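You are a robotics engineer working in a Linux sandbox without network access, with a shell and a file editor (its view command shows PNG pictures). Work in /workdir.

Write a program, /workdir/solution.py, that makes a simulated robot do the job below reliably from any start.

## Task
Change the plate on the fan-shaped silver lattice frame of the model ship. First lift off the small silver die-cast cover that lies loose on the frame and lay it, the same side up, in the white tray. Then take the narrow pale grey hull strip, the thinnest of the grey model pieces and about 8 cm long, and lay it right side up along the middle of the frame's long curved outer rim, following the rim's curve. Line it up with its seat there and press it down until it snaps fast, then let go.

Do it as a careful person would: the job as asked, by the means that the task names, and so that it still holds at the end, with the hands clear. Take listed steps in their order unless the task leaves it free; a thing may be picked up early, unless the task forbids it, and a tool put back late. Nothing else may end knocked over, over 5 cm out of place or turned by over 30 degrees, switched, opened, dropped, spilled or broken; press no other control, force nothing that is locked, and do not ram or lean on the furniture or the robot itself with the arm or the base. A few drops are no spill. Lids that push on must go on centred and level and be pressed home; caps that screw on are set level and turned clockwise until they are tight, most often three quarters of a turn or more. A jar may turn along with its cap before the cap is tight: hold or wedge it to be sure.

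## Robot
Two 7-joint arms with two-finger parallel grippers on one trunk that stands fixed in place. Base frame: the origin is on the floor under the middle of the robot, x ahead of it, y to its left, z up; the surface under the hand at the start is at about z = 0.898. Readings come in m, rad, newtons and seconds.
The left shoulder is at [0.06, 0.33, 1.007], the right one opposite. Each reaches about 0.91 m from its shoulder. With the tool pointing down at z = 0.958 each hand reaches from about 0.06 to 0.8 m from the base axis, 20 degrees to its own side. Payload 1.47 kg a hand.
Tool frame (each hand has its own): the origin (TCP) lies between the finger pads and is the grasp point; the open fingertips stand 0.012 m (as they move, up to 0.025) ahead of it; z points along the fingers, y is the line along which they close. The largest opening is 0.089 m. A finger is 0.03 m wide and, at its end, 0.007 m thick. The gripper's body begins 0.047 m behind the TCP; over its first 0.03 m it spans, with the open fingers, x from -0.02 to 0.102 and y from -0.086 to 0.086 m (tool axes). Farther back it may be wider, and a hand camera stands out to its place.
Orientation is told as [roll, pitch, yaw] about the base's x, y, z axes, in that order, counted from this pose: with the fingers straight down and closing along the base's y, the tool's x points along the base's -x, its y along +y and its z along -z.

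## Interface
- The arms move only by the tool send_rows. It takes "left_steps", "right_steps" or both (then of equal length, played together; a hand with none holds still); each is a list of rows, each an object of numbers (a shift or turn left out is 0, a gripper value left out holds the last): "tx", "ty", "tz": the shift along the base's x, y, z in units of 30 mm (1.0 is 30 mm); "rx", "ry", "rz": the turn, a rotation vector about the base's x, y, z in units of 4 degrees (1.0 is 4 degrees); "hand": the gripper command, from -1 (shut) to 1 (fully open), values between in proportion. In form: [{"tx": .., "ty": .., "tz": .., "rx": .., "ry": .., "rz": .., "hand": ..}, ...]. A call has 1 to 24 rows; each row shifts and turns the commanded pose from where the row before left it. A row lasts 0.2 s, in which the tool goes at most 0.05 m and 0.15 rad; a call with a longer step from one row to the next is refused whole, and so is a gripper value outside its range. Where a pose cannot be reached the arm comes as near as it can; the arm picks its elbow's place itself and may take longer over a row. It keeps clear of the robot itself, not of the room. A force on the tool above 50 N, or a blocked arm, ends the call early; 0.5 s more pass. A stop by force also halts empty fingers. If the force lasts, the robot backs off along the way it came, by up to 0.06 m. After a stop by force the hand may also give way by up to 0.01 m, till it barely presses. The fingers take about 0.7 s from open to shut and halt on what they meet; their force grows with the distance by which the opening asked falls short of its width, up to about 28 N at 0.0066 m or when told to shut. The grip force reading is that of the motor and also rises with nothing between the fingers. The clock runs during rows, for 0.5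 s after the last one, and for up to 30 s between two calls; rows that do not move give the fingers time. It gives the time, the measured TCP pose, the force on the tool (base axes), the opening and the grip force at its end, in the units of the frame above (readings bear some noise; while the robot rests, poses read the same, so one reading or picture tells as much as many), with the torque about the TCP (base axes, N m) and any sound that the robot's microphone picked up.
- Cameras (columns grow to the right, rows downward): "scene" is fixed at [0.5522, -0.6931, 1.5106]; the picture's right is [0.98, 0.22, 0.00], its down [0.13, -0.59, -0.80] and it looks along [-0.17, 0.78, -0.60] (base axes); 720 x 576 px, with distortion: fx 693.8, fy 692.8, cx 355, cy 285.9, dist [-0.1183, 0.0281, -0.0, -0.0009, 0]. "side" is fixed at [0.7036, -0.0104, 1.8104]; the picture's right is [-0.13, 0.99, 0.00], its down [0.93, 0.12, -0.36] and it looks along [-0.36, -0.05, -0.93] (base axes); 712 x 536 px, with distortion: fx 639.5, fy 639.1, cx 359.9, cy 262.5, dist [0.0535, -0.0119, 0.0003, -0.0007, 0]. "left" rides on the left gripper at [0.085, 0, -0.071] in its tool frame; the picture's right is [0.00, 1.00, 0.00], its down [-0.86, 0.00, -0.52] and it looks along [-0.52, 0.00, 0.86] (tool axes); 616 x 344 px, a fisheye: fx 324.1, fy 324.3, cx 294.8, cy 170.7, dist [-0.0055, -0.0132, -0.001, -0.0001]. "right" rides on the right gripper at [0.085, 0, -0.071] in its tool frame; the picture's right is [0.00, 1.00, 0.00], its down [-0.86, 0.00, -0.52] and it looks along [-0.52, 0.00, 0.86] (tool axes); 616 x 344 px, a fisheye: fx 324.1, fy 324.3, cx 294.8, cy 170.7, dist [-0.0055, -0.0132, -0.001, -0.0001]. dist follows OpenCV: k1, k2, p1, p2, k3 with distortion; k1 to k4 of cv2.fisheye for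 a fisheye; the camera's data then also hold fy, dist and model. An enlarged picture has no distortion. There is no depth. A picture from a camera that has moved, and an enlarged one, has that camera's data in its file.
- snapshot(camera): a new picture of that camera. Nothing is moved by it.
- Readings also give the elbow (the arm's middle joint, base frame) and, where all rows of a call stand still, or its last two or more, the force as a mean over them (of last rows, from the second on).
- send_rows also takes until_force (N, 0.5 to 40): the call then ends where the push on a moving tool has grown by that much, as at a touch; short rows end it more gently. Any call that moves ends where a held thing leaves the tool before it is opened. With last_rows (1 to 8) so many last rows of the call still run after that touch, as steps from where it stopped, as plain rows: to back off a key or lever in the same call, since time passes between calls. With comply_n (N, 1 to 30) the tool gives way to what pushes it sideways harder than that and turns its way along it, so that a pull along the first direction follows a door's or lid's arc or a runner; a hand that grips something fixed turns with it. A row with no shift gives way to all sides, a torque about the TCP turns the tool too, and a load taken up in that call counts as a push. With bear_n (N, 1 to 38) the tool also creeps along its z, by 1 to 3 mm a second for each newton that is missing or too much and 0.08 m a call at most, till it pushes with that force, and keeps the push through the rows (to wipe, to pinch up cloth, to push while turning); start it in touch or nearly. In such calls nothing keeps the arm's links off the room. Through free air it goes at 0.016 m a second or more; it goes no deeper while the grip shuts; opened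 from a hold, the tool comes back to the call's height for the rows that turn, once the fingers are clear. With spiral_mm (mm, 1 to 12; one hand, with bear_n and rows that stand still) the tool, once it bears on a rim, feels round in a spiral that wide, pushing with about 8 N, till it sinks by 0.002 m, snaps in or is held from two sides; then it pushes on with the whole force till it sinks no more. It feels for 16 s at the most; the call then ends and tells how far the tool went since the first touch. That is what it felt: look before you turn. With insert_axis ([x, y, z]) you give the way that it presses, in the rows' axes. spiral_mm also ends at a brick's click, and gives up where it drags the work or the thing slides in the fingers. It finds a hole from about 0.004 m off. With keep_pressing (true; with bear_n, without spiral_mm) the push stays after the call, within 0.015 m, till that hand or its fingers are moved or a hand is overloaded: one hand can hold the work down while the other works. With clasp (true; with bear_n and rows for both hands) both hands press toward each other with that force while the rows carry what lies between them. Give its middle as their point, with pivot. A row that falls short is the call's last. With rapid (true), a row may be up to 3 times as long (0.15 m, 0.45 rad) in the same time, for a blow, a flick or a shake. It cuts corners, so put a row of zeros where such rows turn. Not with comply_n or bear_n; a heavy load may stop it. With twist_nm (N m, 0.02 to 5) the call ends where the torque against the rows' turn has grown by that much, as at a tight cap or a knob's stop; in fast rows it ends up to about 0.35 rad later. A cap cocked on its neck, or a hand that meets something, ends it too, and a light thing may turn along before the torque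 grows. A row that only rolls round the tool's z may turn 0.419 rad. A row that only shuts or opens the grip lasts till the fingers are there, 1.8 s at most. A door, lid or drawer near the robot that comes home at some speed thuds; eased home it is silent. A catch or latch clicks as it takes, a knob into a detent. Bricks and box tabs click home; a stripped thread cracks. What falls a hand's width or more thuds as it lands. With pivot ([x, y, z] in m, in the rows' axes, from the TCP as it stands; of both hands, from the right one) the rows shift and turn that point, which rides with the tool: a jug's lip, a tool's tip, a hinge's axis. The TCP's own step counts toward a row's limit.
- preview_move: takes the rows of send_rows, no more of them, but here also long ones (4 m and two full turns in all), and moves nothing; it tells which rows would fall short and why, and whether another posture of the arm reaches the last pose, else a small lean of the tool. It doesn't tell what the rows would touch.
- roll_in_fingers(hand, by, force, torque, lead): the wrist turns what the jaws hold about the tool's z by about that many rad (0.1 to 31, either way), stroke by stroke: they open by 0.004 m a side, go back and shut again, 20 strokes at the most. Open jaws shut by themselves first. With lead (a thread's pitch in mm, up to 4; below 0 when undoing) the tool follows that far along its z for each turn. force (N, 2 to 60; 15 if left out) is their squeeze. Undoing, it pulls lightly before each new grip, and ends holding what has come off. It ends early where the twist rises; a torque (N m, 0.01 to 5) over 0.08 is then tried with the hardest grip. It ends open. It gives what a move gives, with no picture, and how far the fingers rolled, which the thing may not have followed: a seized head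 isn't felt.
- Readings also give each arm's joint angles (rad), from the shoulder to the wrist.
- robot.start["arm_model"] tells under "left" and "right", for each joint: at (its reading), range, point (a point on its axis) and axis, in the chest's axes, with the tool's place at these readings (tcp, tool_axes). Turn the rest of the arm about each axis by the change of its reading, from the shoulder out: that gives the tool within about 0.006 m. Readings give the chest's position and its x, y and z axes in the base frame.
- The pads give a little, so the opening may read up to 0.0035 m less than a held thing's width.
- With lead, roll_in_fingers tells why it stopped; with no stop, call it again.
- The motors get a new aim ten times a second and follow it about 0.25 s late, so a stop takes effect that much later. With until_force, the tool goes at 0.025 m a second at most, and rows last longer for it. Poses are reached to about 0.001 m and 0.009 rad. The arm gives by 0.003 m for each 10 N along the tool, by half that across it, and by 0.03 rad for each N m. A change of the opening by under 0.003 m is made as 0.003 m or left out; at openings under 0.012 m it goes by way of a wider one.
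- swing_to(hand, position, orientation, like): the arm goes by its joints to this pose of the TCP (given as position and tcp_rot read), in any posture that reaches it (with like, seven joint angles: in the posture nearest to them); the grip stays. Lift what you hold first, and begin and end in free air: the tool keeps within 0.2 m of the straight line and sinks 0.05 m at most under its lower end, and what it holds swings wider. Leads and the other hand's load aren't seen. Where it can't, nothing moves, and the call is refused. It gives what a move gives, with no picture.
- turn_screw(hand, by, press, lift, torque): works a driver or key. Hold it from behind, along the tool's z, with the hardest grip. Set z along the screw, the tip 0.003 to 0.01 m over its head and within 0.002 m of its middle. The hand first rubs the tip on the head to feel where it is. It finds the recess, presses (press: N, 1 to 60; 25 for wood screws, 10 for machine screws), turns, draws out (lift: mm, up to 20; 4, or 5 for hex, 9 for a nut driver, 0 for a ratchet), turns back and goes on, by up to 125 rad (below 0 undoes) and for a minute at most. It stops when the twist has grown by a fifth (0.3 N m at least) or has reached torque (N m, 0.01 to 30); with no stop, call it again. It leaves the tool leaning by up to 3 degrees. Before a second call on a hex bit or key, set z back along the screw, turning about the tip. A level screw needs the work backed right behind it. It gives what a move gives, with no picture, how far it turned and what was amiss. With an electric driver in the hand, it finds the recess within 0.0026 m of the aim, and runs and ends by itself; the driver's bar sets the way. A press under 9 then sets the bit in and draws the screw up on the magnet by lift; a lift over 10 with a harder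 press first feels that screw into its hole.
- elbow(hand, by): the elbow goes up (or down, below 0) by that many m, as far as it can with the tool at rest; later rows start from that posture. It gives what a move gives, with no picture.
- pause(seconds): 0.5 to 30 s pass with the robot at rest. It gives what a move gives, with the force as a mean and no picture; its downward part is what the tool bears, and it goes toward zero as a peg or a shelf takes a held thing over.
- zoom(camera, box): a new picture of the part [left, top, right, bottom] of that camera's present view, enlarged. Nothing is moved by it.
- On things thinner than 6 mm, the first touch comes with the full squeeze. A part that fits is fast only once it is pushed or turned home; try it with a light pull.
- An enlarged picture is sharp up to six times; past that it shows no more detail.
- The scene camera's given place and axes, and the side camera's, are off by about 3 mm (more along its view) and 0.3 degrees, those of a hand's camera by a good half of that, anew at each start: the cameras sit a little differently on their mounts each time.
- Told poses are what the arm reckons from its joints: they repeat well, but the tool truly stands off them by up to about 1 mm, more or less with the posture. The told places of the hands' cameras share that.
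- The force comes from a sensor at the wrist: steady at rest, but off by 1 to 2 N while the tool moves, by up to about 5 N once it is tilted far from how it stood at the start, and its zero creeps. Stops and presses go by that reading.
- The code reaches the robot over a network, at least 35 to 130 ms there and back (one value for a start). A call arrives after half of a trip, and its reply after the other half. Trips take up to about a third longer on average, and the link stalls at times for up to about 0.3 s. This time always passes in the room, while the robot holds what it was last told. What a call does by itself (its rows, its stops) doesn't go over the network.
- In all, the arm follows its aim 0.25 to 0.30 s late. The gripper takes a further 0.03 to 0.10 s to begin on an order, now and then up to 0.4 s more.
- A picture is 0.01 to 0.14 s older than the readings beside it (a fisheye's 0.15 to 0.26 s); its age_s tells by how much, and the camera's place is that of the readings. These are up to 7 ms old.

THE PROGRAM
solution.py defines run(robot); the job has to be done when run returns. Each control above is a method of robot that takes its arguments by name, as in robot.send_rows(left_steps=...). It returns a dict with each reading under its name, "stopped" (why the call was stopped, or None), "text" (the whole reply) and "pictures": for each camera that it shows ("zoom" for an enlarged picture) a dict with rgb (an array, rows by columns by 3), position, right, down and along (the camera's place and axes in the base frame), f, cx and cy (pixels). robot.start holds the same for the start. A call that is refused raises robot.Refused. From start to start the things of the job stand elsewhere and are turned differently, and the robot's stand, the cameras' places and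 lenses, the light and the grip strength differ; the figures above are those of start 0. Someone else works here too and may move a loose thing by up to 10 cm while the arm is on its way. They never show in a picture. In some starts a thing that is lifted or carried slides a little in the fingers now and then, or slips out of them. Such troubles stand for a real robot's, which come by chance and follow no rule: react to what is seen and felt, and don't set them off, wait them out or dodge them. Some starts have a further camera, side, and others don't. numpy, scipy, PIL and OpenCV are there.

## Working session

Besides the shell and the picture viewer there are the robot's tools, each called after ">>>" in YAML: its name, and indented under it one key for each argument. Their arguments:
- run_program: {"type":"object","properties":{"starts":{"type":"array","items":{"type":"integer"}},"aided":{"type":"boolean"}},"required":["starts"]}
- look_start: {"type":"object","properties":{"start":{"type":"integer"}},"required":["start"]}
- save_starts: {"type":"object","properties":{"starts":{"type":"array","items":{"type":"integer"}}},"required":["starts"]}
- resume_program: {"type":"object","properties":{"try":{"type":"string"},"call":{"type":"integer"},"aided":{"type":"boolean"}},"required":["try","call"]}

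Start 0 reads:
clock: 0.0
left_position: [0.3733, 0.1193, 1.1038]
left_tcp_rot: [0.0, 0.0, 0.002]
left_contact_force: [0.0, 0.0, 0.0]
left_ft_torque: [0.0, 0.0, 0.0]
left_opening: 0.0887
left_grip_force: 0.1
left_joint angles: [0.918, -0.347, -0.262, 1.984, -0.089, 1.494, -2.463]
left_elbow: [0.0389, 0.3798, 1.3]
right_position: [0.361, -0.1521, 1.1814]
right_tcp_rot: [0.0, 0.0, 0.0]
right_contact_force: [0.0, 0.0, 0.0]
right_ft_torque: [0.0, 0.0, 0.0]
right_opening: 0.0887
right_grip_force: 0.2
right_joint angles: [1.183, -0.414, -0.457, 1.77, -0.182, 1.745, -2.412]
right_elbow: [0.0529, -0.408, 1.294]
chest position: [-0.0001, -0.0, 1.007]
chest axes: [[1.0, -0.0002, 0.0], [0.0002, 1.0, 0.0], [0.0, 0.0, 1.0]]
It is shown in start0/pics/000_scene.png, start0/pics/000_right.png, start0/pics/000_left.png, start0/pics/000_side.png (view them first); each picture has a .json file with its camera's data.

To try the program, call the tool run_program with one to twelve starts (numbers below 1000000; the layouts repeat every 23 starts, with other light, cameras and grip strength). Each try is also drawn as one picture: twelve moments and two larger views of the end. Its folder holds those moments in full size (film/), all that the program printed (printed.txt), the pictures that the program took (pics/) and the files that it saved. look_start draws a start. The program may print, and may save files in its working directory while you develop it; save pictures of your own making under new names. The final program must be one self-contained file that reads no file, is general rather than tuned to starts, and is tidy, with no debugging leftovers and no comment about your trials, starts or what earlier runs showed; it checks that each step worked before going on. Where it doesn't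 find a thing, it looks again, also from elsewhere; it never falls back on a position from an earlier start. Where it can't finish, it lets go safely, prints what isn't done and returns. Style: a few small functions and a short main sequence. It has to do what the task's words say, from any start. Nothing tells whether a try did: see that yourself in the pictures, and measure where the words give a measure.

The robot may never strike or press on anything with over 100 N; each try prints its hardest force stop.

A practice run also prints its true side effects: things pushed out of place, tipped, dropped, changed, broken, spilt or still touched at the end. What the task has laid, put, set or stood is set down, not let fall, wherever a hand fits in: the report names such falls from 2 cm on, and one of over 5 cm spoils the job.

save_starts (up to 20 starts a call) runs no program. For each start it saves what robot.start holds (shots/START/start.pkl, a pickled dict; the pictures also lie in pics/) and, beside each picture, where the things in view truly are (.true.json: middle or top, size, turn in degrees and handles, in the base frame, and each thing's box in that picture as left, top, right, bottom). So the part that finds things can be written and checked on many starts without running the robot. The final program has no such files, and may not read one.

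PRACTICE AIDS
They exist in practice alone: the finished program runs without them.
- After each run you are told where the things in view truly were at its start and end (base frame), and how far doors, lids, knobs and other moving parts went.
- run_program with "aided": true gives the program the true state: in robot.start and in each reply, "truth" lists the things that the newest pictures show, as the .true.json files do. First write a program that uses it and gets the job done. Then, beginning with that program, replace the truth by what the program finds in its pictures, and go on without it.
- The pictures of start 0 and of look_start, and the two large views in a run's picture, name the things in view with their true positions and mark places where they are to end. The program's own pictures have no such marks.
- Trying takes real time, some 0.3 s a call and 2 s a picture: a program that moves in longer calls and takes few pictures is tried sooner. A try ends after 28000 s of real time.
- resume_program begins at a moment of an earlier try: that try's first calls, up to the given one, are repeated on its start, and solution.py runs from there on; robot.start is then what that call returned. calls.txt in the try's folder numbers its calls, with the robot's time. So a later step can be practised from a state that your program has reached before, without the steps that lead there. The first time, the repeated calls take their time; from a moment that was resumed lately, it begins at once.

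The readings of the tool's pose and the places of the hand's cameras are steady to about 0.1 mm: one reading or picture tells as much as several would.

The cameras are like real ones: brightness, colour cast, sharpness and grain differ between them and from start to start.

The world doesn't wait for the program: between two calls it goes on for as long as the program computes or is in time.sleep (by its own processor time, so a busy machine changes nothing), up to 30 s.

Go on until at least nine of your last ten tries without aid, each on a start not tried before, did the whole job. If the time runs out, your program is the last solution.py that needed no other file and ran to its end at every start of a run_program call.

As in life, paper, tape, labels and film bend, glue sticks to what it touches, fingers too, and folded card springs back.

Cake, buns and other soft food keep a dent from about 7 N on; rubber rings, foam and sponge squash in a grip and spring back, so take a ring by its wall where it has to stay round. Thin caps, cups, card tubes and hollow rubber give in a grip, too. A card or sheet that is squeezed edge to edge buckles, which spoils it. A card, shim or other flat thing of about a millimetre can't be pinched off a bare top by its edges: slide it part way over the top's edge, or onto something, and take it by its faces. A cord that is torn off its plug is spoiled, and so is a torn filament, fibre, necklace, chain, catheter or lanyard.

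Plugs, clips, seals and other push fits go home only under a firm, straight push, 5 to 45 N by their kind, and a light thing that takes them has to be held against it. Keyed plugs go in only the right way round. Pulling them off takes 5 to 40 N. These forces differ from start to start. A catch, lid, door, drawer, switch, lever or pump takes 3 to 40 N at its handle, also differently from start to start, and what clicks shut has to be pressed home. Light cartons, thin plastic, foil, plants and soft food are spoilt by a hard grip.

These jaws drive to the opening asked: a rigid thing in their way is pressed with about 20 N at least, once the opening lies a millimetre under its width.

```bash
cd /workdir; ls -laR . | head -50; cat start0/pics/*.json; nproc; python3 -c "import cv2, scipy, numpy; print(cv2.__version__, scipy.__version__, numpy.__version__)"; pip list 2>/dev/null
```

```text
.:
total 16
drwxr-xr-x  4 agent agent 4096 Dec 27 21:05 .
drwxr-xr-x 22 root  root  4096 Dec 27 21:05 ..
drwxr-xr-x  2 agent agent 4096 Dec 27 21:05 pics
drwxr-xr-x  3 agent agent 4096 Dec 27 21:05 start0

./pics:
total 8
drwxr-xr-x 2 agent agent 4096 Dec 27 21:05 .
drwxr-xr-x 4 agent agent 4096 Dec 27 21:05 ..

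./start0:
total 12
drwxr-xr-x 3 agent agent 4096 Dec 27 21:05 .
drwxr-xr-x 4 agent agent 4096 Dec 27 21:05 ..
drwxr-xr-x 2 agent agent 4096 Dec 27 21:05 pics

./start0/pics:
total 1816
drwxr-xr-x 2 agent agent   4096 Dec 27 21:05 .
drwxr-xr-x 3 agent agent   4096 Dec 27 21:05 ..
-rw-r--r-- 1 agent agent    271 Jan  1  1970 000_left.json
-rw-r--r-- 1 agent agent 305265 Jan  1  1970 000_left.png
-rw-r--r-- 1 agent agent    272 Jan  1  1970 000_right.json
-rw-r--r-- 1 agent agent 324589 Jan  1  1970 000_right.png
-rw-r--r-- 1 agent agent    274 Jan  1  1970 000_scene.json
-rw-r--r-- 1 agent agent 596276 Jan  1  1970 000_scene.png
-rw-r--r-- 1 agent agent    278 Jan  1  1970 000_side.json
-rw-r--r-- 1 agent agent 599773 Jan  1  1970 000_side.png
{"position": [0.288, 0.1178, 1.175], "right": [-0.0013, 1.0, 0.0007], "down": [0.8563, 0.0008, 0.5164], "along": [0.5164, 0.0013, -0.8563], "f": 324.1, "cx": 294.8, "cy": 170.7, "fy": 324.3, "dist": [-0.0055, -0.0132, -0.001, -0.0001], "model": "fisheye", "age_s": 0.239}{"position": [0.2774, -0.1502, 1.2522], "right": [0.0004, 1.0, 0.0001], "down": [0.8569, -0.0004, 0.5156], "along": [0.5156, -0.0, -0.8569], "f": 324.1, "cx": 294.8, "cy": 170.7, "fy": 324.3, "dist": [-0.0055, -0.0132, -0.001, -0.0001], "model": "fisheye", "age_s": 0.216}{"position": [0.5522, -0.6931, 1.5106], "right": [0.9762, 0.2169, 0.0], "down": [0.1311, -0.5903, -0.7965], "along": [-0.1728, 0.7775, -0.6046], "f": 693.8, "cx": 355.0, "cy": 285.9, "fy": 692.8, "dist": [-0.1183, 0.0281, -0.0, -0.0009, 0], "model": "radial", "age_s": 0.06}{"position": [0.7036, -0.0104, 1.8104], "right": [-0.1322, 0.9912, 0.0], "down": [0.9251, 0.1234, -0.3591], "along": [-0.3559, -0.0475, -0.9333], "f": 639.5, "cx": 359.9, "cy": 262.5, "fy": 639.1, "dist": [0.0535, -0.0119, 0.0003, -0.0007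, 0], "model": "radial", "age_s": 0.088}2
4.12.0 1.16.1 2.3.5
```

View /workdir/start0/pics/000_scene.png

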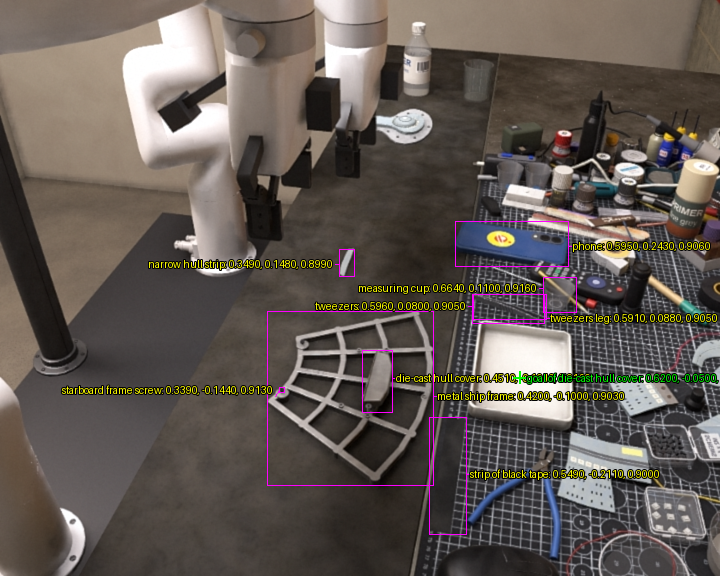

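View /workdir/start0/pics/000_right.png

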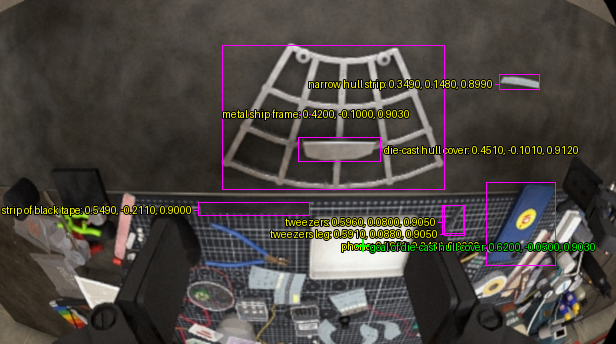

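View /workdir/start0/pics/000_left.png

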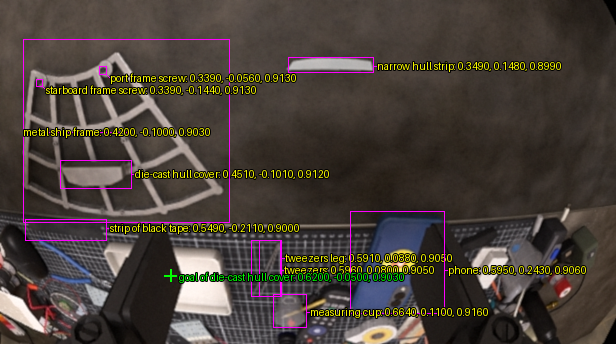

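View /workdir/start0/pics/000_side.png

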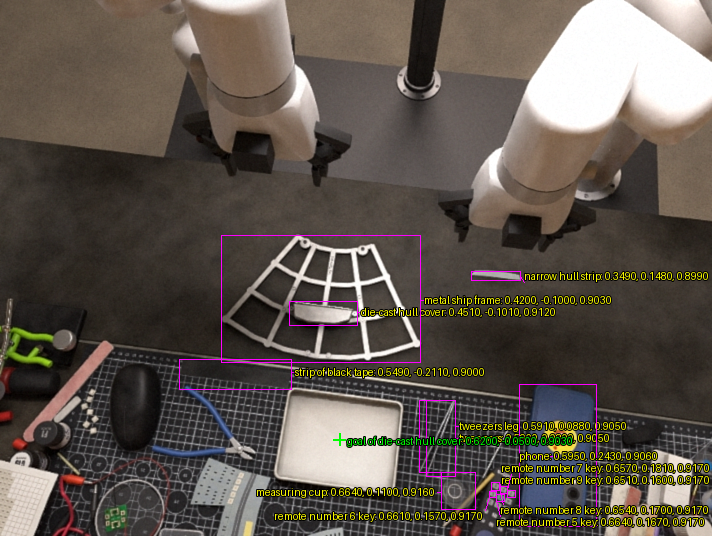

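>>> save_starts:
  starts: [0,1,2,3,4,5,6,7,8,9,10,11]

```text
shots/0: start.pkl, pics/000_scene.true.json, pics/000_right.true.json, pics/000_left.true.json, pics/000_side.true.json
shots/1: start.pkl, pics/000_scene.true.json, pics/000_right.true.json, pics/000_left.true.json, pics/000_side.true.json
shots/2: start.pkl, pics/000_scene.true.json, pics/000_right.true.json, pics/000_left.true.json, pics/000_side.true.json
shots/3: start.pkl, pics/000_scene.true.json, pics/000_right.true.json, pics/000_left.true.json, pics/000_side.true.json
shots/4: start.pkl, pics/000_scene.true.json, pics/000_right.true.json, pics/000_left.true.json, pics/000_side.true.json
shots/5: start.pkl, pics/000_scene.true.json, pics/000_right.true.json, pics/000_left.true.json, pics/000_side.true.json
shots/6: start.pkl, pics/000_scene.true.json, pics/000_right.true.json, pics/000_left.true.json, pics/000_side.true.json
shots/7: start.pkl, pics/000_scene.true.json, pics/000_right.true.json, pics/000_left.true.json, pics/000_side.true.json
shots/8: start.pkl, pics/000_scene.true.json, pics/000_right.true.json, pics/000_left.true.json, pics/000_side.true.json
shots/9: start.pkl, pics/000_scene.true.json, pics/000_right.true.json, pics/000_left.true.json, pics/000_side.true.json
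shots/10: start.pkl, pics/000_scene.true.json, pics/000_right.true.json, pics/000_left.true.json, pics/000_side.true.json
shots/11: start.pkl, pics/000_scene.true.json, pics/000_right.true.json, pics/000_left.true.json, pics/000_side.true.json
```

```bash
cd /workdir; ls shots/0 shots/0/pics; cat shots/0/pics/000_side.true.json | head -c 5000; echo; python3 -c "
import pickle
d=pickle.load(open('shots/0/start.pkl','rb'))
for k,v in d.items():
    if k=='pictures':
        for c,p in v.items(): print(c,{a:(b if a!='rgb' else b.shape) for a,b in p.items()})
    else: print(k,':',v)
"
```

```text
shots/0:
pics
start.pkl

shots/0/pics:
000_left.json
000_left.png
000_left.true.json
000_right.json
000_right.png
000_right.true.json
000_scene.json
000_scene.png
000_scene.true.json
000_side.json
000_side.png
000_side.true.json
{"time_s": 0.0, "things": [{"name": "die-cast hull cover", "centre": [0.451, -0.101, 0.912], "size": [0.088, 0.026, 0.011], "yaw": -90.0, "tilt": 0, "foot_top_z": [0.907, 0.918], "box": [289, 301, 357, 325]}, {"name": "parts tray", "top": [0.62, -0.05, 0.903], "size": [0.144, 0.104], "yaw": -90.0}, {"name": "metal ship frame", "centre": [0.42, -0.1, 0.903], "size": [0.289, 0.188, 0.012], "yaw": -90.0, "tilt": 0, "foot_top_z": [0.898, 0.909], "box": [221, 235, 420, 362]}, {"name": "narrow hull strip", "centre": [0.349, 0.148, 0.899], "size": [0.074, 0.01, 0.003], "yaw": -90.0, "tilt": 0, "foot_top_z": [0.897, 0.901], "box": [471, 271, 520, 280]}, {"name": "port frame screw", "centre": [0.339, -0.056, 0.913], "moves": "turns", "axis": [0.0, 0.0, -1.0], "pivot": [0.339, -0.056, 0.912], "now": -0.0, "shut_open": [0.0, 3240.0]}, {"name": "starboard frame screw", "centre": [0.339, -0.144, 0.913], "moves": "turns", "axis": [0.0, 0.0, -1.0], "pivot": [0.339, -0.144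, 0.912], "now": -0.0, "shut_open": [0.0, 3240.0]}, {"name": "tweezers", "centre": [0.596, 0.08, 0.905], "size": [0.108, 0.001, 0.01], "yaw": -21.0, "tilt": 1, "foot_top_z": [0.899, 0.91], "box": [419, 400, 455, 472]}, {"name": "tweezers leg", "centre": [0.591, 0.088, 0.905], "moves": "turns", "axis": [0.01, 0.0, -1.0], "pivot": [0.546, 0.101, 0.904], "now": -0.0, "shut_open": [0.0, 5.0], "box": [426, 400, 455, 476]}, {"name": "phone", "centre": [0.595, 0.243, 0.906], "size": [0.083, 0.172, 0.012], "yaw": -96.0, "tilt": 0, "foot_top_z": [0.9, 0.912], "box": [519, 384, 596, 526]}, {"name": "remote number 9 key", "centre": [0.651, 0.16, 0.917], "handles": [[0.651, 0.16, 0.918]], "moves": "slides", "axis": [0.0, 0.0, -1.0], "now": -0.0, "shut_open": [0.0, 0.001], "box": [491, 482, 499, 490]}, {"name": "remote number 8 key", "centre": [0.654, 0.17, 0.917], "handles": [[0.654, 0.17, 0.918]], "moves": "slides", "axis": [0.0, 0.0, -1.0], "now": -0.0, "shut_open": [0.0, 0.001], "box": [500, 486, 507, 493]}, {"name": "strip of black tape", "centre": [0.549, -0.211, 0.9], "size": [0.156, 0.022, 0.0], "yaw": -90.0, "tilt": 0, "foot_top_z": [0.9, 0.901], "box": [179, 359, 291, 389]}, {"name": "remote number 6 key", "centre": [0.661, 0.157, 0.917], "handles": [[0.661, 0.157, 0.918]], "moves": "slides", "axis": [0.0, 0.0, -1.0], "now": -0.0, "shut_open": [0.0, 0.001], "box": [489, 491, 496, 497]}, {"name": "remote number 7 key", "centre": [0.657, 0.181, 0.917], "handles": [[0.657, 0.181, 0.918]], "moves": "slides", "axis": [0.0, 0.0, -1.0], "now": -0.0, "shut_open": [0.0, 0.001], "box": [507, 490, 515, 497]}, {"name": "measuring cup", "centre": [0.664, 0.11, 0.916], "size": [0.044, 0.043, 0.033], "yaw": -90.0, "tilt": 0, "foot_top_z": [0.9, 0.933], "box": [441, 472, 475, 509]}, {"name":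 "remote number 5 key", "centre": [0.664, 0.167, 0.917], "handles": [[0.664, 0.167, 0.918]], "moves": "slides", "axis": [0.0, 0.0, -1.0], "now": -0.0, "shut_open": [0.0, 0.001], "box": [496, 494, 504, 501]}]}
stopped : None
text : clock: 0.0
left_position: [0.3733, 0.1193, 1.1038]
left_tcp_rot: [0.0, 0.0, 0.002]
left_contact_force: [0.0, 0.0, 0.0]
left_ft_torque: [0.0, 0.0, 0.0]
left_opening: 0.0887
left_grip_force: 0.1
left_joint angles: [0.918, -0.347, -0.262, 1.984, -0.089, 1.494, -2.463]
left_elbow: [0.0389, 0.3798, 1.3]
right_position: [0.361, -0.1521, 1.1814]
right_tcp_rot: [0.0, 0.0, 0.0]
right_contact_force: [0.0, 0.0, 0.0]
right_ft_torque: [0.0, 0.0, 0.0]
right_opening: 0.0887
right_grip_force: 0.2
right_joint angles: [1.183, -0.414, -0.457, 1.77, -0.182, 1.745, -2.412]
right_elbow: [0.0529, -0.408, 1.294]
chest position: [-0.0001, -0.0, 1.007]
chest axes: [[1.0, -0.0002, 0.0], [0.0002, 1.0, 0.0], [0.0, 0.0, 1.0]]
clock : 0.0
left_position : [0.3733, 0.1193, 1.1038]
left_tcp_rot : [0.0, 0.0, 0.002]
left_contact_force : [0.0, 0.0, 0.0]
left_ft_torque : [0.0, 0.0, 0.0]
left_opening : 0.0887
left_grip_force : 0.1
left_joint angles : [0.918, -0.347, -0.262, 1.984, -0.089, 1.494, -2.463]
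left_elbow : [0.0389, 0.3798, 1.3]
right_position : [0.361, -0.1521, 1.1814]
right_tcp_rot : [0.0, 0.0, 0.0]
right_contact_force : [0.0, 0.0, 0.0]
right_ft_torque : [0.0, 0.0, 0.0]
right_opening : 0.0887
right_grip_force : 0.2
right_joint angles : [1.183, -0.414, -0.457, 1.77, -0.182, 1.745, -2.412]
right_elbow : [0.0529, -0.408, 1.294]
chest position : [-0.0001, -0.0, 1.007]
chest axes : [[1.0, -0.0002, 0.0], [0.0002, 1.0, 0.0], [0.0, 0.0, 1.0]]
scene {'position': array([ 0.5522, -0.6931,  1.5106]), 'right': array([0.9762, 0.2169, 0.    ]), 'down': array([ 0.1311, -0.5903, -0.7965]), 'along': array([-0.1728,  0.7775, -0.6046]), 'f': 693.8, 'cx': 355.0, 'cy': 285.9, 'fy': 692.8, 'dist': array([-0.1183,  0.0281, -0.    , -0.0009,  0.    ]), 'model': 'radial', 'age_s': 0.06, 'rgb': (576, 720, 3)}
right {'position': array([ 0.2774, -0.1502,  1.2522]), 'right': array([4.e-04, 1.e+00, 1.e-04]), 'down': array([ 8.569e-01, -4.000e-04,  5.156e-01]), 'along': array([ 0.5156, -0.    , -0.8569]), 'f': 324.1, 'cx': 294.8, 'cy': 170.7, 'fy': 324.3, 'dist': array([-0.0055, -0.0132, -0.001 , -0.0001]), 'model': 'fisheye', 'age_s': 0.216, 'rgb': (344, 616, 3)}
left {'position': array([0.288 , 0.1178, 1.175 ]), 'right': array([-1.3e-03,  1.0e+00,  7.0e-04]), 'down': array([8.563e-01, 8.000e-04, 5.164e-01]), 'along': array([ 0.5164,  0.0013, -0.8563]), 'f': 324.1, 'cx': 294.8, 'cy': 170.7, 'fy': 324.3, 'dist': array([-0.0055, -0.0132, -0.001 , -0.0001]), 'model': 'fisheye', 'age_s': 0.239, 'rgb': (344, 616, 3)}
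side {'position': array([ 0.7036, -0.0104,  1.8104]), 'right': array([-0.1322,  0.9912,  0.    ]), 'down': array([ 0.9251,  0.1234, -0.3591]), 'along': array([-0.3559, -0.0475, -0.9333]), 'f': 639.5, 'cx': 359.9, 'cy': 262.5, 'fy': 639.1, 'dist': array([ 0.0535, -0.0119,  0.0003, -0.0007,  0.    ]), 'model': 'radial', 'age_s': 0.088, 'rgb': (536, 712, 3)}
arm_model : {'left': {'at': [0.91752, -0.34715, -0.2611, 1.98392, -0.08814, 1.49435, -2.46214], 'range': [[-3.05433, 3.05433], [-2.02458, 2.05949], [-3.05433, 3.05433], [-0.05236, 3.15905], [-3.05433, 3.05433], [-1.65806, 3.10669], [-3.05433, 3.05433]], 'point': [[0.06, 0.33, 0.0], [0.06, 0.33, 0.0], [-0.0006, 0.4091, 0.2755], [0.0392, 0.3795, 0.2928], [0.314, 0.1669, 0.3435], [0.314, 0.1669, 0.3435], [0.3732, 0.1192, 0.2465]], 'axis': [[0.0, 0.0, -1.0], [0.7941, 0.6078, 0.0], [0.2067, -0.2701, -0.9404], [0.6196, 0.78, -0.0878], [-0.7765, 0.6255, 0.0766], [0.6273, 0.7788, 0.0], [0.0002, -0.0001, 1.0]], 'slides': [False, False, False, False, False, False, False], 'tcp': [0.3731, 0.1192, 0.0967], 'tool_axes': [[-1.0, -0.0014, 0.0002], [-0.0014, 1.0, 0.0001], [-0.0002, 0.0001, -1.0]]}, 'right': {'at': [1.18386, -0.41399, -0.45763, 1.77029, -0.18117, 1.74481, -2.41257], 'range': [[-3.05433, 3.05433], [-2.02458, 2.05949], [-3.05433, 3.05433], [-0.05236, 3.15905], [-3.05433, 3.05433], [-1.65806, 3.10669], [-3.05433, 3.05433]], 'point': [[0.06, -0.33, 0.0], [0.06, -0.33, 0.0], [0.0155, -0.4392, 0.2682], [0.0533, -0.408, 0.2872], [0.3045, -0.2025, 0.4213], [0.3045, -0.2025, 0.4213], [0.3611, -0.152, 0.3242]], 'axis': [[0.0, 0.0, 1.0], [-0.9261, 0.3773, 0.0], [-0.1518, -0.3725, 0.9155], [-0.6781, 0.7131, 0.1778], [0.7349, 0.6559, 0.1723], [-0.6659, 0.7461, 0.0003], [-0.0008, -0.0004, -1.0]], 'slides': [False, False, False, False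, False, False, False], 'tcp': [0.361, -0.152, 0.1744], 'tool_axes': [[-1.0, 0.0004, 0.0008], [0.0004, 1.0, -0.0004], [-0.0008, -0.0004, -1.0]]}}
```

```bash
cd /workdir; cat > summ.py <<'E'
import json,glob,pickle,sys,os
for s in sorted(int(x) for x in os.listdir('shots')):
    th={}
    for f in glob.glob(f'shots/{s}/pics/*.true.json'):
        for t in json.load(open(f))['things']: th[t['name']]=t
    d=pickle.load(open(f'shots/{s}/start.pkl','rb'))
    print(s,list(d['pictures']),d['left_position'],d['right_position'],d['left_tcp_rot'],d['right_tcp_rot'], d['chest position'], d['chest axes'][0])
    for n in ['die-cast hull cover','metal ship frame','narrow hull strip','parts tray','port frame screw','starboard frame screw']:
        t=th.get(n)
        if t: print('   ',n,t.get('centre',t.get('top')),t.get('size'),t.get('yaw'),t.get('tilt'),t.get('foot_top_z'))
    print('    others',[n for n in th if 'remote' not in n][4:])
E
python3 summ.py
python3 -c "
import cv2,numpy as np
for k,ss in enumerate([range(0,6),range(6,12)]):
    ims=[cv2.resize(cv2.imread(f'shots/{s}/pics/000_scene.png'),(660,528)) for s in ss]
    cv2.imwrite(f'm{k}.png',np.vstack([np.hstack(ims[:3]),np.hstack(ims[3:])]))
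"
```

```text
0 ['scene', 'right', 'left', 'side'] [0.3733, 0.1193, 1.1038] [0.361, -0.1521, 1.1814] [0.0, 0.0, 0.002] [0.0, 0.0, 0.0] [-0.0001, -0.0, 1.007] [1.0, -0.0002, 0.0]
    die-cast hull cover [0.451, -0.101, 0.912] [0.088, 0.026, 0.011] -90.0 0 [0.907, 0.918]
    metal ship frame [0.42, -0.1, 0.903] [0.289, 0.188, 0.012] -90.0 0 [0.898, 0.909]
    narrow hull strip [0.349, 0.148, 0.899] [0.074, 0.01, 0.003] -90.0 0 [0.897, 0.901]
    parts tray [0.62, -0.05, 0.903] [0.144, 0.104] -90.0 None None
    port frame screw [0.339, -0.056, 0.913] None None None None
    starboard frame screw [0.339, -0.144, 0.913] None None None None
    others ['port frame screw', 'starboard frame screw', 'tweezers', 'tweezers leg', 'phone', 'strip of black tape', 'measuring cup']
1 ['scene', 'right', 'left', 'side'] [0.4039, 0.2258, 1.1028] [0.3569, -0.1615, 1.1191] [0.0, 0.002, 0.0] [0.0, 0.0, 0.0] [0.0001, -0.0002, 1.007] [1.0, -0.0002, 0.0]
    die-cast hull cover [0.513, -0.051, 0.912] [0.088, 0.026, 0.011] -90.0 0 [0.907, 0.918]
    metal ship frame [0.482, -0.05, 0.903] [0.289, 0.188, 0.012] -90.0 0 [0.898, 0.909]
    narrow hull strip [0.449, 0.198, 0.899] [0.074, 0.01, 0.003] -90.0 0 [0.897, 0.901]
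    parts tray [0.72, 0.0, 0.903] [0.144, 0.104] -90.0 None None
    starboard frame screw [0.401, -0.094, 0.913] None None None None
    others ['starboard frame screw', 'phone', 'tweezers', 'tweezers leg', 'strip of black tape', 'cable clip']
2 ['scene', 'right', 'left', 'side'] [0.3846, 0.0777, 1.1026] [0.3294, -0.2112, 1.1932] [0.002, -0.002, -0.002] [0.001, 0.0, 0.0] [-0.0, 0.0001, 1.0072] [1.0, -0.0002, 0.0]
    die-cast hull cover [0.421, -0.193, 0.912] [0.088, 0.026, 0.011] -90.0 0 [0.907, 0.918]
    metal ship frame [0.39, -0.192, 0.903] [0.289, 0.188, 0.012] -90.0 0 [0.898, 0.909]
    narrow hull strip [0.399, 0.148, 0.899] [0.074, 0.01, 0.003] -90.0 0 [0.897, 0.901]
    parts tray [0.67, -0.05, 0.91] [0.16, 0.12, 0.02] -90.0 0 [0.9, 0.92]
    port frame screw [0.309, -0.148, 0.913] None None None None
    starboard frame screw [0.309, -0.236, 0.913] None None None None
    others ['starboard frame screw', 'port frame screw', 'tweezers', 'tweezers leg', 'phone', 'measuring cup']
3 ['scene', 'right', 'left', 'side'] [0.3679, 0.1332, 1.2034] [0.3666, -0.1378, 1.136] [-0.002, 0.0, 0.0] [0.0, 0.0, 0.0] [0.0001, 0.0002, 1.007] [1.0, -0.0002, 0.0]
    die-cast hull cover [0.511, -0.101, 0.912] [0.088, 0.026, 0.011] -90.0 0 [0.907, 0.918]
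    metal ship frame [0.48, -0.1, 0.903] [0.289, 0.188, 0.012] -90.0 0 [0.898, 0.909]
    narrow hull strip [0.449, 0.148, 0.899] [0.074, 0.01, 0.003] -90.0 0 [0.897, 0.901]
    parts tray [0.72, -0.05, 0.91] [0.16, 0.12, 0.02] -90.0 0 [0.9, 0.92]
    others ['strip of black tape', 'nipper handle', 'tweezers', 'tweezers leg']
4 ['scene', 'right', 'left', 'side'] [0.3801, 0.094, 1.1732] [0.3636, -0.1465, 1.125] [-0.001, -0.001, 0.0] [-0.002, 0.0, -0.002] [-0.0, 0.0, 1.0067] [1.0, -0.0002, 0.0]
    die-cast hull cover [0.421, -0.161, 0.912] [0.088, 0.026, 0.011] -90.0 0 [0.907, 0.918]
    metal ship frame [0.39, -0.16, 0.903] [0.289, 0.188, 0.012] -90.0 0 [0.898, 0.909]
    narrow hull strip [0.399, 0.198, 0.899] [0.074, 0.01, 0.003] -90.0 0 [0.897, 0.901]
    parts tray [0.67, 0.0, 0.91] [0.16, 0.12, 0.02] -90.0 0 [0.9, 0.92]
    others ['strip of black tape', 'nipper handle', 'tweezers', 'tweezers leg', 'computer mouse', 'sprue nippers', 'phone', 'measuring cup', 'model holder stand']
5 ['scene', 'right', 'left', 'side'] [0.3509, 0.1741, 1.202] [0.3675, -0.1345, 1.2037] [0.002, 0.0, -0.002] [0.002, 0.0, 0.0] [-0.0002, 0.0002, 1.007] [1.0, -0.0002, 0.0]
    die-cast hull cover [0.496, -0.051, 0.912] [0.088, 0.026, 0.011] -90.0 0 [0.907, 0.918]
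    metal ship frame [0.465, -0.05, 0.903] [0.289, 0.188, 0.012] -90.0 0 [0.898, 0.909]
    narrow hull strip [0.399, 0.198, 0.899] [0.074, 0.01, 0.003] -90.0 0 [0.897, 0.901]
    parts tray [0.67, 0.0, 0.91] [0.16, 0.12, 0.02] -90.0 0 [0.9, 0.92]
    others ['strip of black tape', 'tweezers', 'tweezers leg', 'nipper handle', 'phone', 'computer mouse']
6 ['scene', 'right', 'left', 'side'] [0.372, 0.122, 1.1728] [0.3641, -0.1424, 1.1178] [-0.002, 0.002, 0.002] [0.0, -0.002, 0.003] [0.0001, 0.0001, 1.0069] [1.0, -0.0002, 0.0]
    die-cast hull cover [0.503, -0.101, 0.912] [0.088, 0.026, 0.011] -90.0 0 [0.907, 0.918]
    metal ship frame [0.472, -0.1, 0.903] [0.289, 0.188, 0.012] -90.0 0 [0.898, 0.909]
    narrow hull strip [0.399, 0.148, 0.899] [0.074, 0.01, 0.003] -90.0 0 [0.897, 0.901]
    parts tray [0.67, -0.05, 0.91] [0.16, 0.12, 0.02] -90.0 0 [0.9, 0.92]
    others ['strip of black tape', 'nipper handle', 'tweezers', 'tweezers leg', 'phone', 'computer mouse', 'sprue nippers', 'cable clip']
7 ['scene', 'right', 'left', 'side'] [0.3756, 0.1125, 1.1754] [0.3605, -0.2895, 1.123] [0.002, 0.0, 0.0] [0.002, -0.001, 0.002] [0.0001, 0.0, 1.0071] [1.0, -0.0002, 0.0]
    die-cast hull cover [0.319, -0.151, 0.912] [0.088, 0.026, 0.011] -90.0 0 [0.907, 0.918]
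    metal ship frame [0.288, -0.15, 0.903] [0.289, 0.188, 0.012] -90.0 0 [0.898, 0.909]
    narrow hull strip [0.349, 0.098, 0.899] [0.074, 0.01, 0.003] -90.0 0 [0.897, 0.901]
    parts tray [0.62, -0.1, 0.903] [0.144, 0.104] -90.0 None None
    port frame screw [0.207, -0.106, 0.913] None None None None
    starboard frame screw [0.207, -0.194, 0.913] None None None None
    others ['narrow hull strip', 'strip of black tape', 'port frame screw', 'nipper handle', 'computer mouse', 'tweezers leg', 'tweezers', 'phone', 'window insert', 'sprue nippers', 'model holder stand']
8 ['scene', 'right', 'left', 'side'] [0.3538, 0.1682, 1.192] [0.3739, -0.1154, 1.2037] [0.0, 0.0, 0.0] [0.0, 0.0, 0.0] [0.0, 0.0001, 1.0069] [1.0, -0.0002, 0.0]
    die-cast hull cover [0.421, 0.002, 0.912] [0.088, 0.026, 0.011] -90.0 0 [0.907, 0.918]
    metal ship frame [0.39, 0.003, 0.903] [0.289, 0.188, 0.012] -90.0 0 [0.898, 0.909]
    narrow hull strip [0.399, 0.198, 0.899] [0.074, 0.01, 0.003] -90.0 0 [0.897, 0.901]
    parts tray [0.67, 0.0, 0.91] [0.16, 0.12, 0.02] -90.0 0 [0.9, 0.92]
    others ['strip of black tape', 'tweezers', 'tweezers leg', 'nipper handle', 'phone', 'computer mouse', 'cable clip']
9 ['scene', 'right', 'left', 'side'] [0.3661, 0.1382, 1.1231] [0.3607, -0.1523, 1.1712] [0.002, 0.0, -0.004] [0.0, 0.0, 0.0] [0.0001, -0.0002, 1.0068] [1.0, -0.0002, 0.0]
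    die-cast hull cover [0.48, -0.101, 0.912] [0.088, 0.026, 0.011] -90.0 0 [0.907, 0.918]
    metal ship frame [0.449, -0.1, 0.903] [0.289, 0.188, 0.012] -90.0 0 [0.898, 0.909]
    narrow hull strip [0.399, 0.148, 0.899] [0.074, 0.01, 0.003] -90.0 0 [0.897, 0.901]
    parts tray [0.67, -0.05, 0.903] [0.144, 0.104] -90.0 None None
    others ['tweezers', 'tweezers leg', 'strip of black tape', 'phone', 'cable clip', 'measuring cup', 'nipper handle']
10 ['scene', 'right', 'left', 'side'] [0.3519, 0.1718, 1.1148] [0.3773, -0.1036, 1.1302] [0.0, 0.0, 0.0] [0.002, 0.0, 0.0] [0.0002, 0.0001, 1.0071] [1.0, 0.0, 0.0]
    die-cast hull cover [0.458, -0.051, 0.912] [0.088, 0.026, 0.011] -90.0 0 [0.907, 0.918]
    metal ship frame [0.427, -0.05, 0.903] [0.289, 0.188, 0.012] -90.0 0 [0.898, 0.909]
    narrow hull strip [0.399, 0.198, 0.899] [0.074, 0.01, 0.003] -90.0 0 [0.897, 0.901]
    parts tray [0.67, 0.0, 0.91] [0.16, 0.12, 0.02] -90.0 0 [0.9, 0.92]
    others ['strip of black tape', 'tweezers', 'tweezers leg', 'nipper handle', 'phone', 'computer mouse', 'cable clip', 'sprue nippers']
11 ['scene', 'right', 'left', 'side'] [0.3777, 0.1037, 1.1161] [0.3319, -0.2074, 1.1889] [0.002, 0.0, 0.0] [-0.002, 0.0, 0.0] [-0.0, -0.0001, 1.007] [1.0, -0.0002, 0.0]
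    die-cast hull cover [0.421, -0.169, 0.912] [0.088, 0.026, 0.011] -90.0 0 [0.907, 0.918]
    metal ship frame [0.39, -0.168, 0.903] [0.289, 0.188, 0.012] -90.0 0 [0.898, 0.909]
    narrow hull strip [0.399, 0.148, 0.899] [0.074, 0.01, 0.003] -90.0 0 [0.897, 0.901]
    parts tray [0.67, -0.05, 0.91] [0.16, 0.12, 0.02] -90.0 0 [0.9, 0.92]
    port frame screw [0.309, -0.124, 0.913] None None None None
    starboard frame screw [0.309, -0.212, 0.913] None None None None
    others ['starboard frame screw', 'port frame screw', 'tweezers', 'tweezers leg', 'phone', 'measuring cup', 'strip of black tape', 'cable clip', 'wooden stick']
```

View /workdir/m0.png

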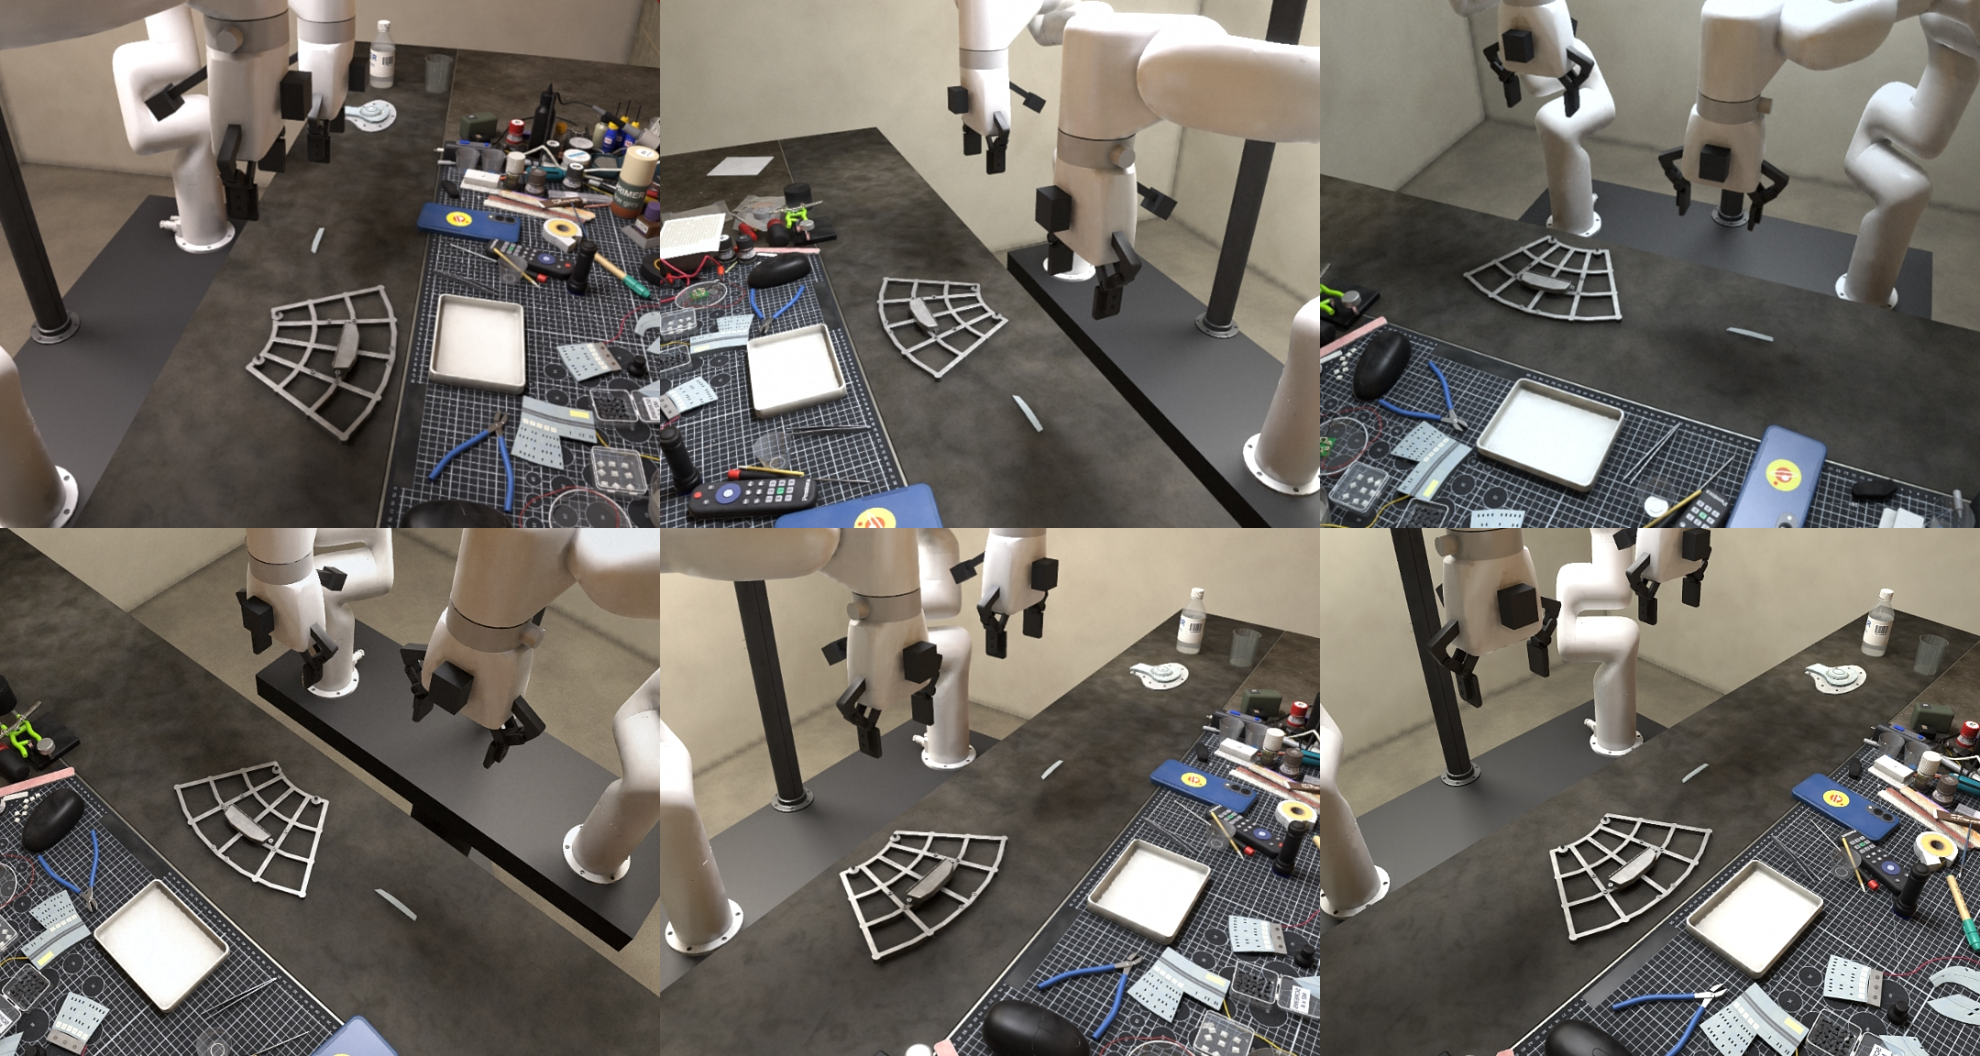

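View /workdir/m1.png

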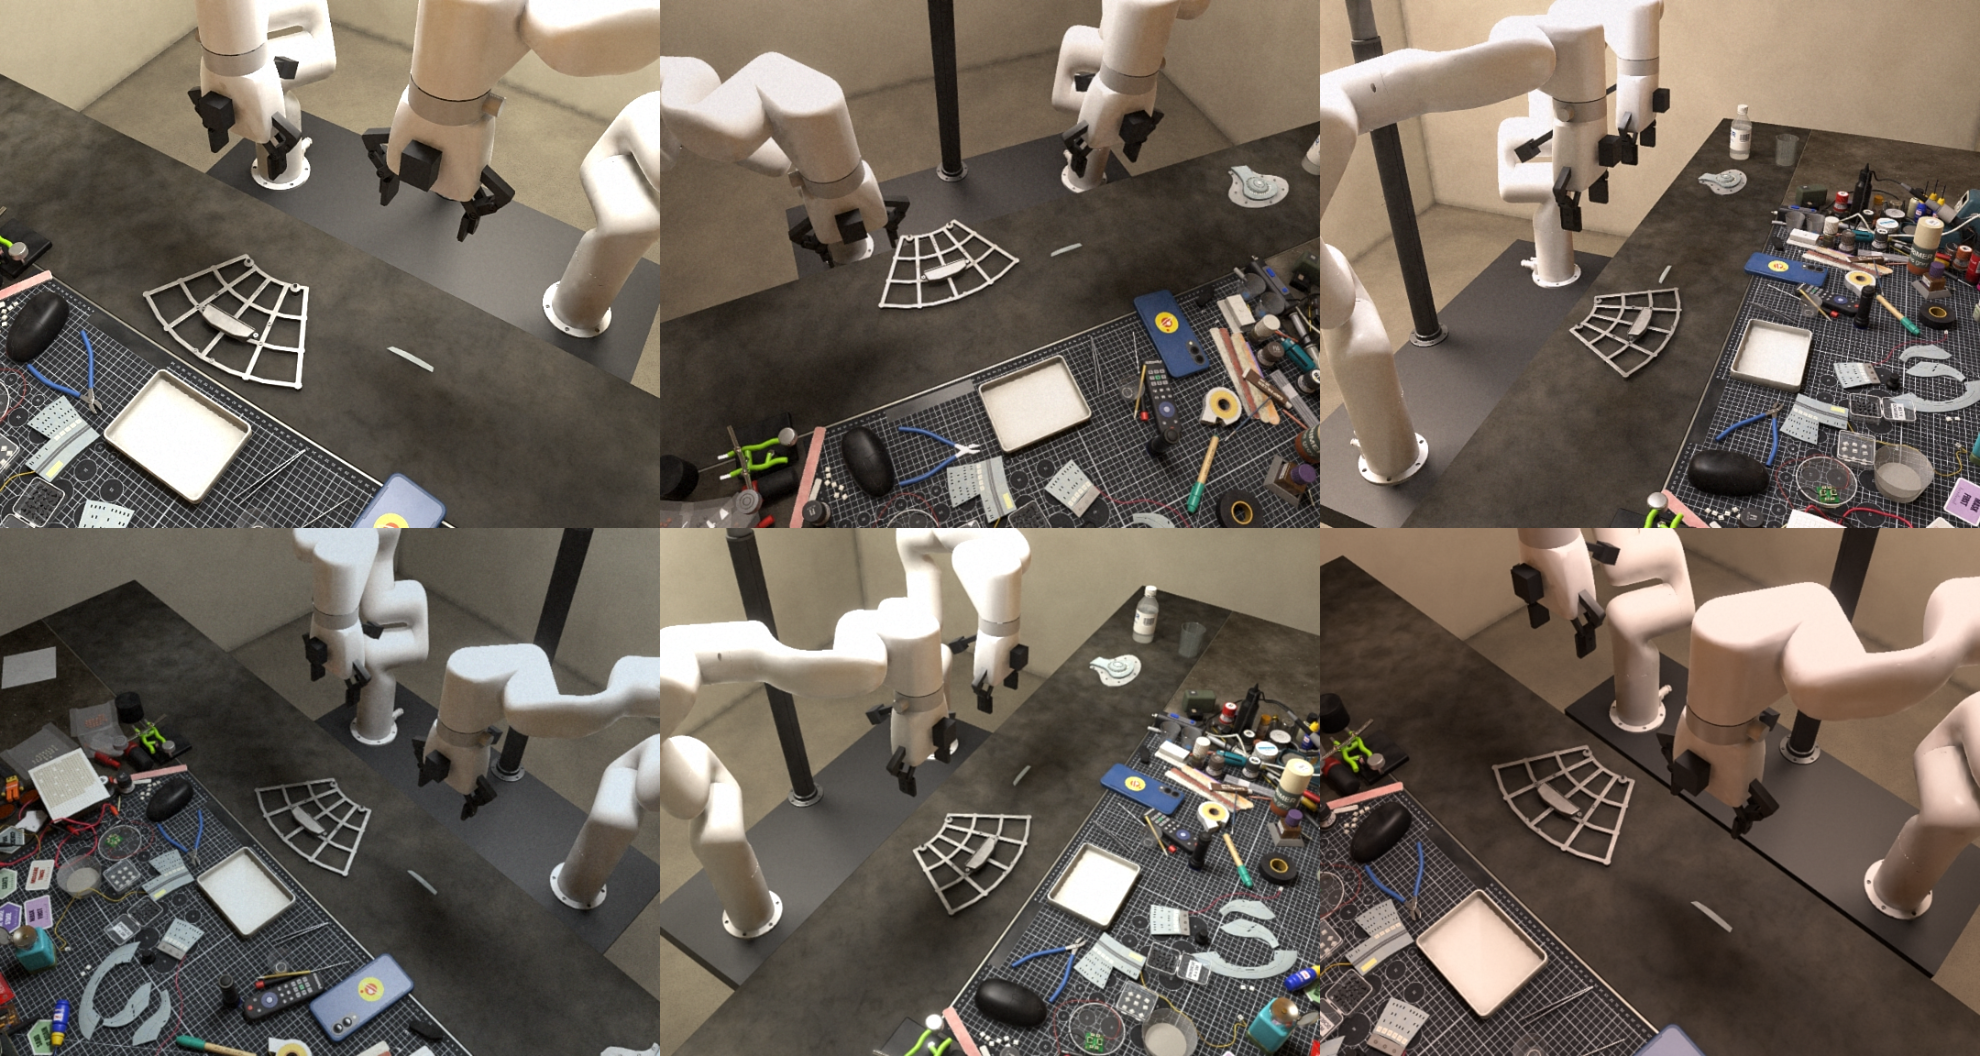

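```bash
cd /workdir; mkdir -p dev; cat > dev/base.py <<'E'
import numpy as np, cv2, pickle
from scipy.spatial.transform import Rotation as Rot
R0 = np.diag([-1.0, 1.0, -1.0])
class Arm:
    def __init__(s, robot, side):
        s.r, s.side = robot, side
        s.last = robot.start
    @property
    def pos(s): return np.array(s.last[s.side+'_position'])
    @property
    def rot(s): return Rot.from_euler('xyz', s.last[s.side+'_tcp_rot'])
    def rows(s, rows, **kw):
        s.last = s.r.send_rows(**{s.side+'_steps': rows}, **kw)
        if s.last['stopped']: print('STOP', s.last['stopped'])
        return s.last
    def go(s, p, yaw=None, pitch=0, roll=0, hand=None, step=0.04, **kw):
        d = np.array(p) - s.pos
        if yaw is None: rv = np.zeros(3)
        else:
            tgt = Rot.from_euler('z', yaw)*Rot.from_euler('y', pitch)*Rot.from_euler('x', roll)
            rv = (tgt*s.rot.inv()).as_rotvec()
        n = int(max(1, np.ceil(np.linalg.norm(d)/step), np.ceil(np.linalg.norm(rv)/0.14)))
        row = dict(zip(['tx','ty','tz','rx','ry','rz'], map(float, np.r_[d/0.03, np.degrees(rv)/4]/n)))
        if hand is not None: row['hand'] = hand
        while n > 0:
            s.rows([row]*min(n,24), **kw); n -= 24
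        return s.last
def project(cam, P):
    P = np.atleast_2d(P) - cam['position']
    X = np.stack([P@cam['right'], P@cam['down'], P@cam['along']], -1)
    a, b = X[...,0]/X[...,2], X[...,1]/X[...,2]
    d = cam.get('dist')
    if d is not None and cam.get('model') == 'fisheye':
        r = np.hypot(a,b)+1e-12; t = np.arctan(r)
        k = t*(1+d[0]*t**2+d[1]*t**4+d[2]*t**6+d[3]*t**8)/r
        a, b = a*k, b*k
    elif d is not None:
        r2 = a*a+b*b; k = 1+d[0]*r2+d[1]*r2**2+d[4]*r2**3
        a, b = a*k+2*d[2]*a*b+d[3]*(r2+2*a*a), b*k+d[2]*(r2+2*b*b)+2*d[3]*a*b
    return np.stack([cam['cx']+cam['f']*a, cam['cy']+cam.get('fy',cam['f'])*b], -1)
PICS = {}
def keep(name, pic):
    PICS[name] = pic
    cv2.imwrite('my_'+name+'.png', pic['rgb'][...,::-1])
    pickle.dump(pic, open('my_'+name+'.pkl','wb'))
def zoom_at(robot, camname, cam, P, half, name):
    u, v = project(cam, np.array(P))[0]
    H, W = cam['rgb'].shape[:2]
    hh = half*H/W
    u = min(max(u, half), W-half); v = min(max(v, hh), H-hh)
    r = robot.zoom(camera=camname, box=[int(u-half), int(v-hh), int(u+half), int(v+hh)])
    keep(name, r['pictures']['zoom'])
    return r
def truth(r):
    return {t['name']: t for t in r.get('truth', [])}
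E
cat > dev/e1.py <<'E'
def run(robot):
    T = truth(robot.start)
    print(robot.start['truth'][:4])
    L, R = Arm(robot,'left'), Arm(robot,'right')
    st = np.array(T['narrow hull strip']['centre']); fr = np.array(T['metal ship frame']['centre']); cv = np.array(T['die-cast hull cover']['centre'])
    r = L.go([st[0]+0.01, st[1]+0.0, 0.96], 0)
    print(r['text']); print(r.keys(), r['pictures'].keys())
    r = robot.snapshot(camera='left'); print(r['text']); cam = r['pictures']['left']; keep('l1', cam)
    r = zoom_at(robot,'left',cam,st,120,'strip1'); print(r['text']); print({k:(v if k!='rgb' else v.shape) for k,v in r['pictures']['zoom'].items()})
    zoom_at(robot,'left',cam,st+[0,0.025,0],55,'strip2')
    zoom_at(robot,'left',cam,st-[0,0.025,0],55,'strip3')
    L.go([st[0]+0.085, st[1]+0.0, 0.96], 0)
    cam = robot.snapshot(camera='left')['pictures']['left']; keep('l2', cam)
    zoom_at(robot,'left',cam,st,120,'strip4')
    L.go([st[0], st[1]+0.15, 1.1], 0)
    R.go([fr[0]+0.03, fr[1], 1.05], 0)
    cam = robot.snapshot(camera='right')['pictures']['right']; keep('r1', cam)
    zoom_at(robot,'right',cam,fr,230,'frame1')
    rim = fr+[0.088,0,0.003]
    R.go([rim[0]+0.01, fr[1], 0.97], 0)
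    cam = robot.snapshot(camera='right')['pictures']['right']; keep('r2', cam)
    zoom_at(robot,'right',cam,rim,120,'rim1')
    zoom_at(robot,'right',cam,rim+[0,0.025,0],55,'rim2')
    zoom_at(robot,'right',cam,rim-[0,0.025,0],55,'rim3')
    zoom_at(robot,'right',cam,cv,150,'cover1')
    R.go([rim[0]+0.07, fr[1], 0.97], 0)
    cam = robot.snapshot(camera='right')['pictures']['right']; keep('r3', cam)
    zoom_at(robot,'right',cam,rim,140,'rim4')
    for c in ['scene','side']:
        cam = robot.snapshot(camera=c)['pictures'][c]
        zoom_at(robot,c,cam,st,40,c+'_strip')
        zoom_at(robot,c,cam,cv,60,c+'_cover')
E
cat dev/base.py dev/e1.py > solution.py
```

```text
(no output)
```

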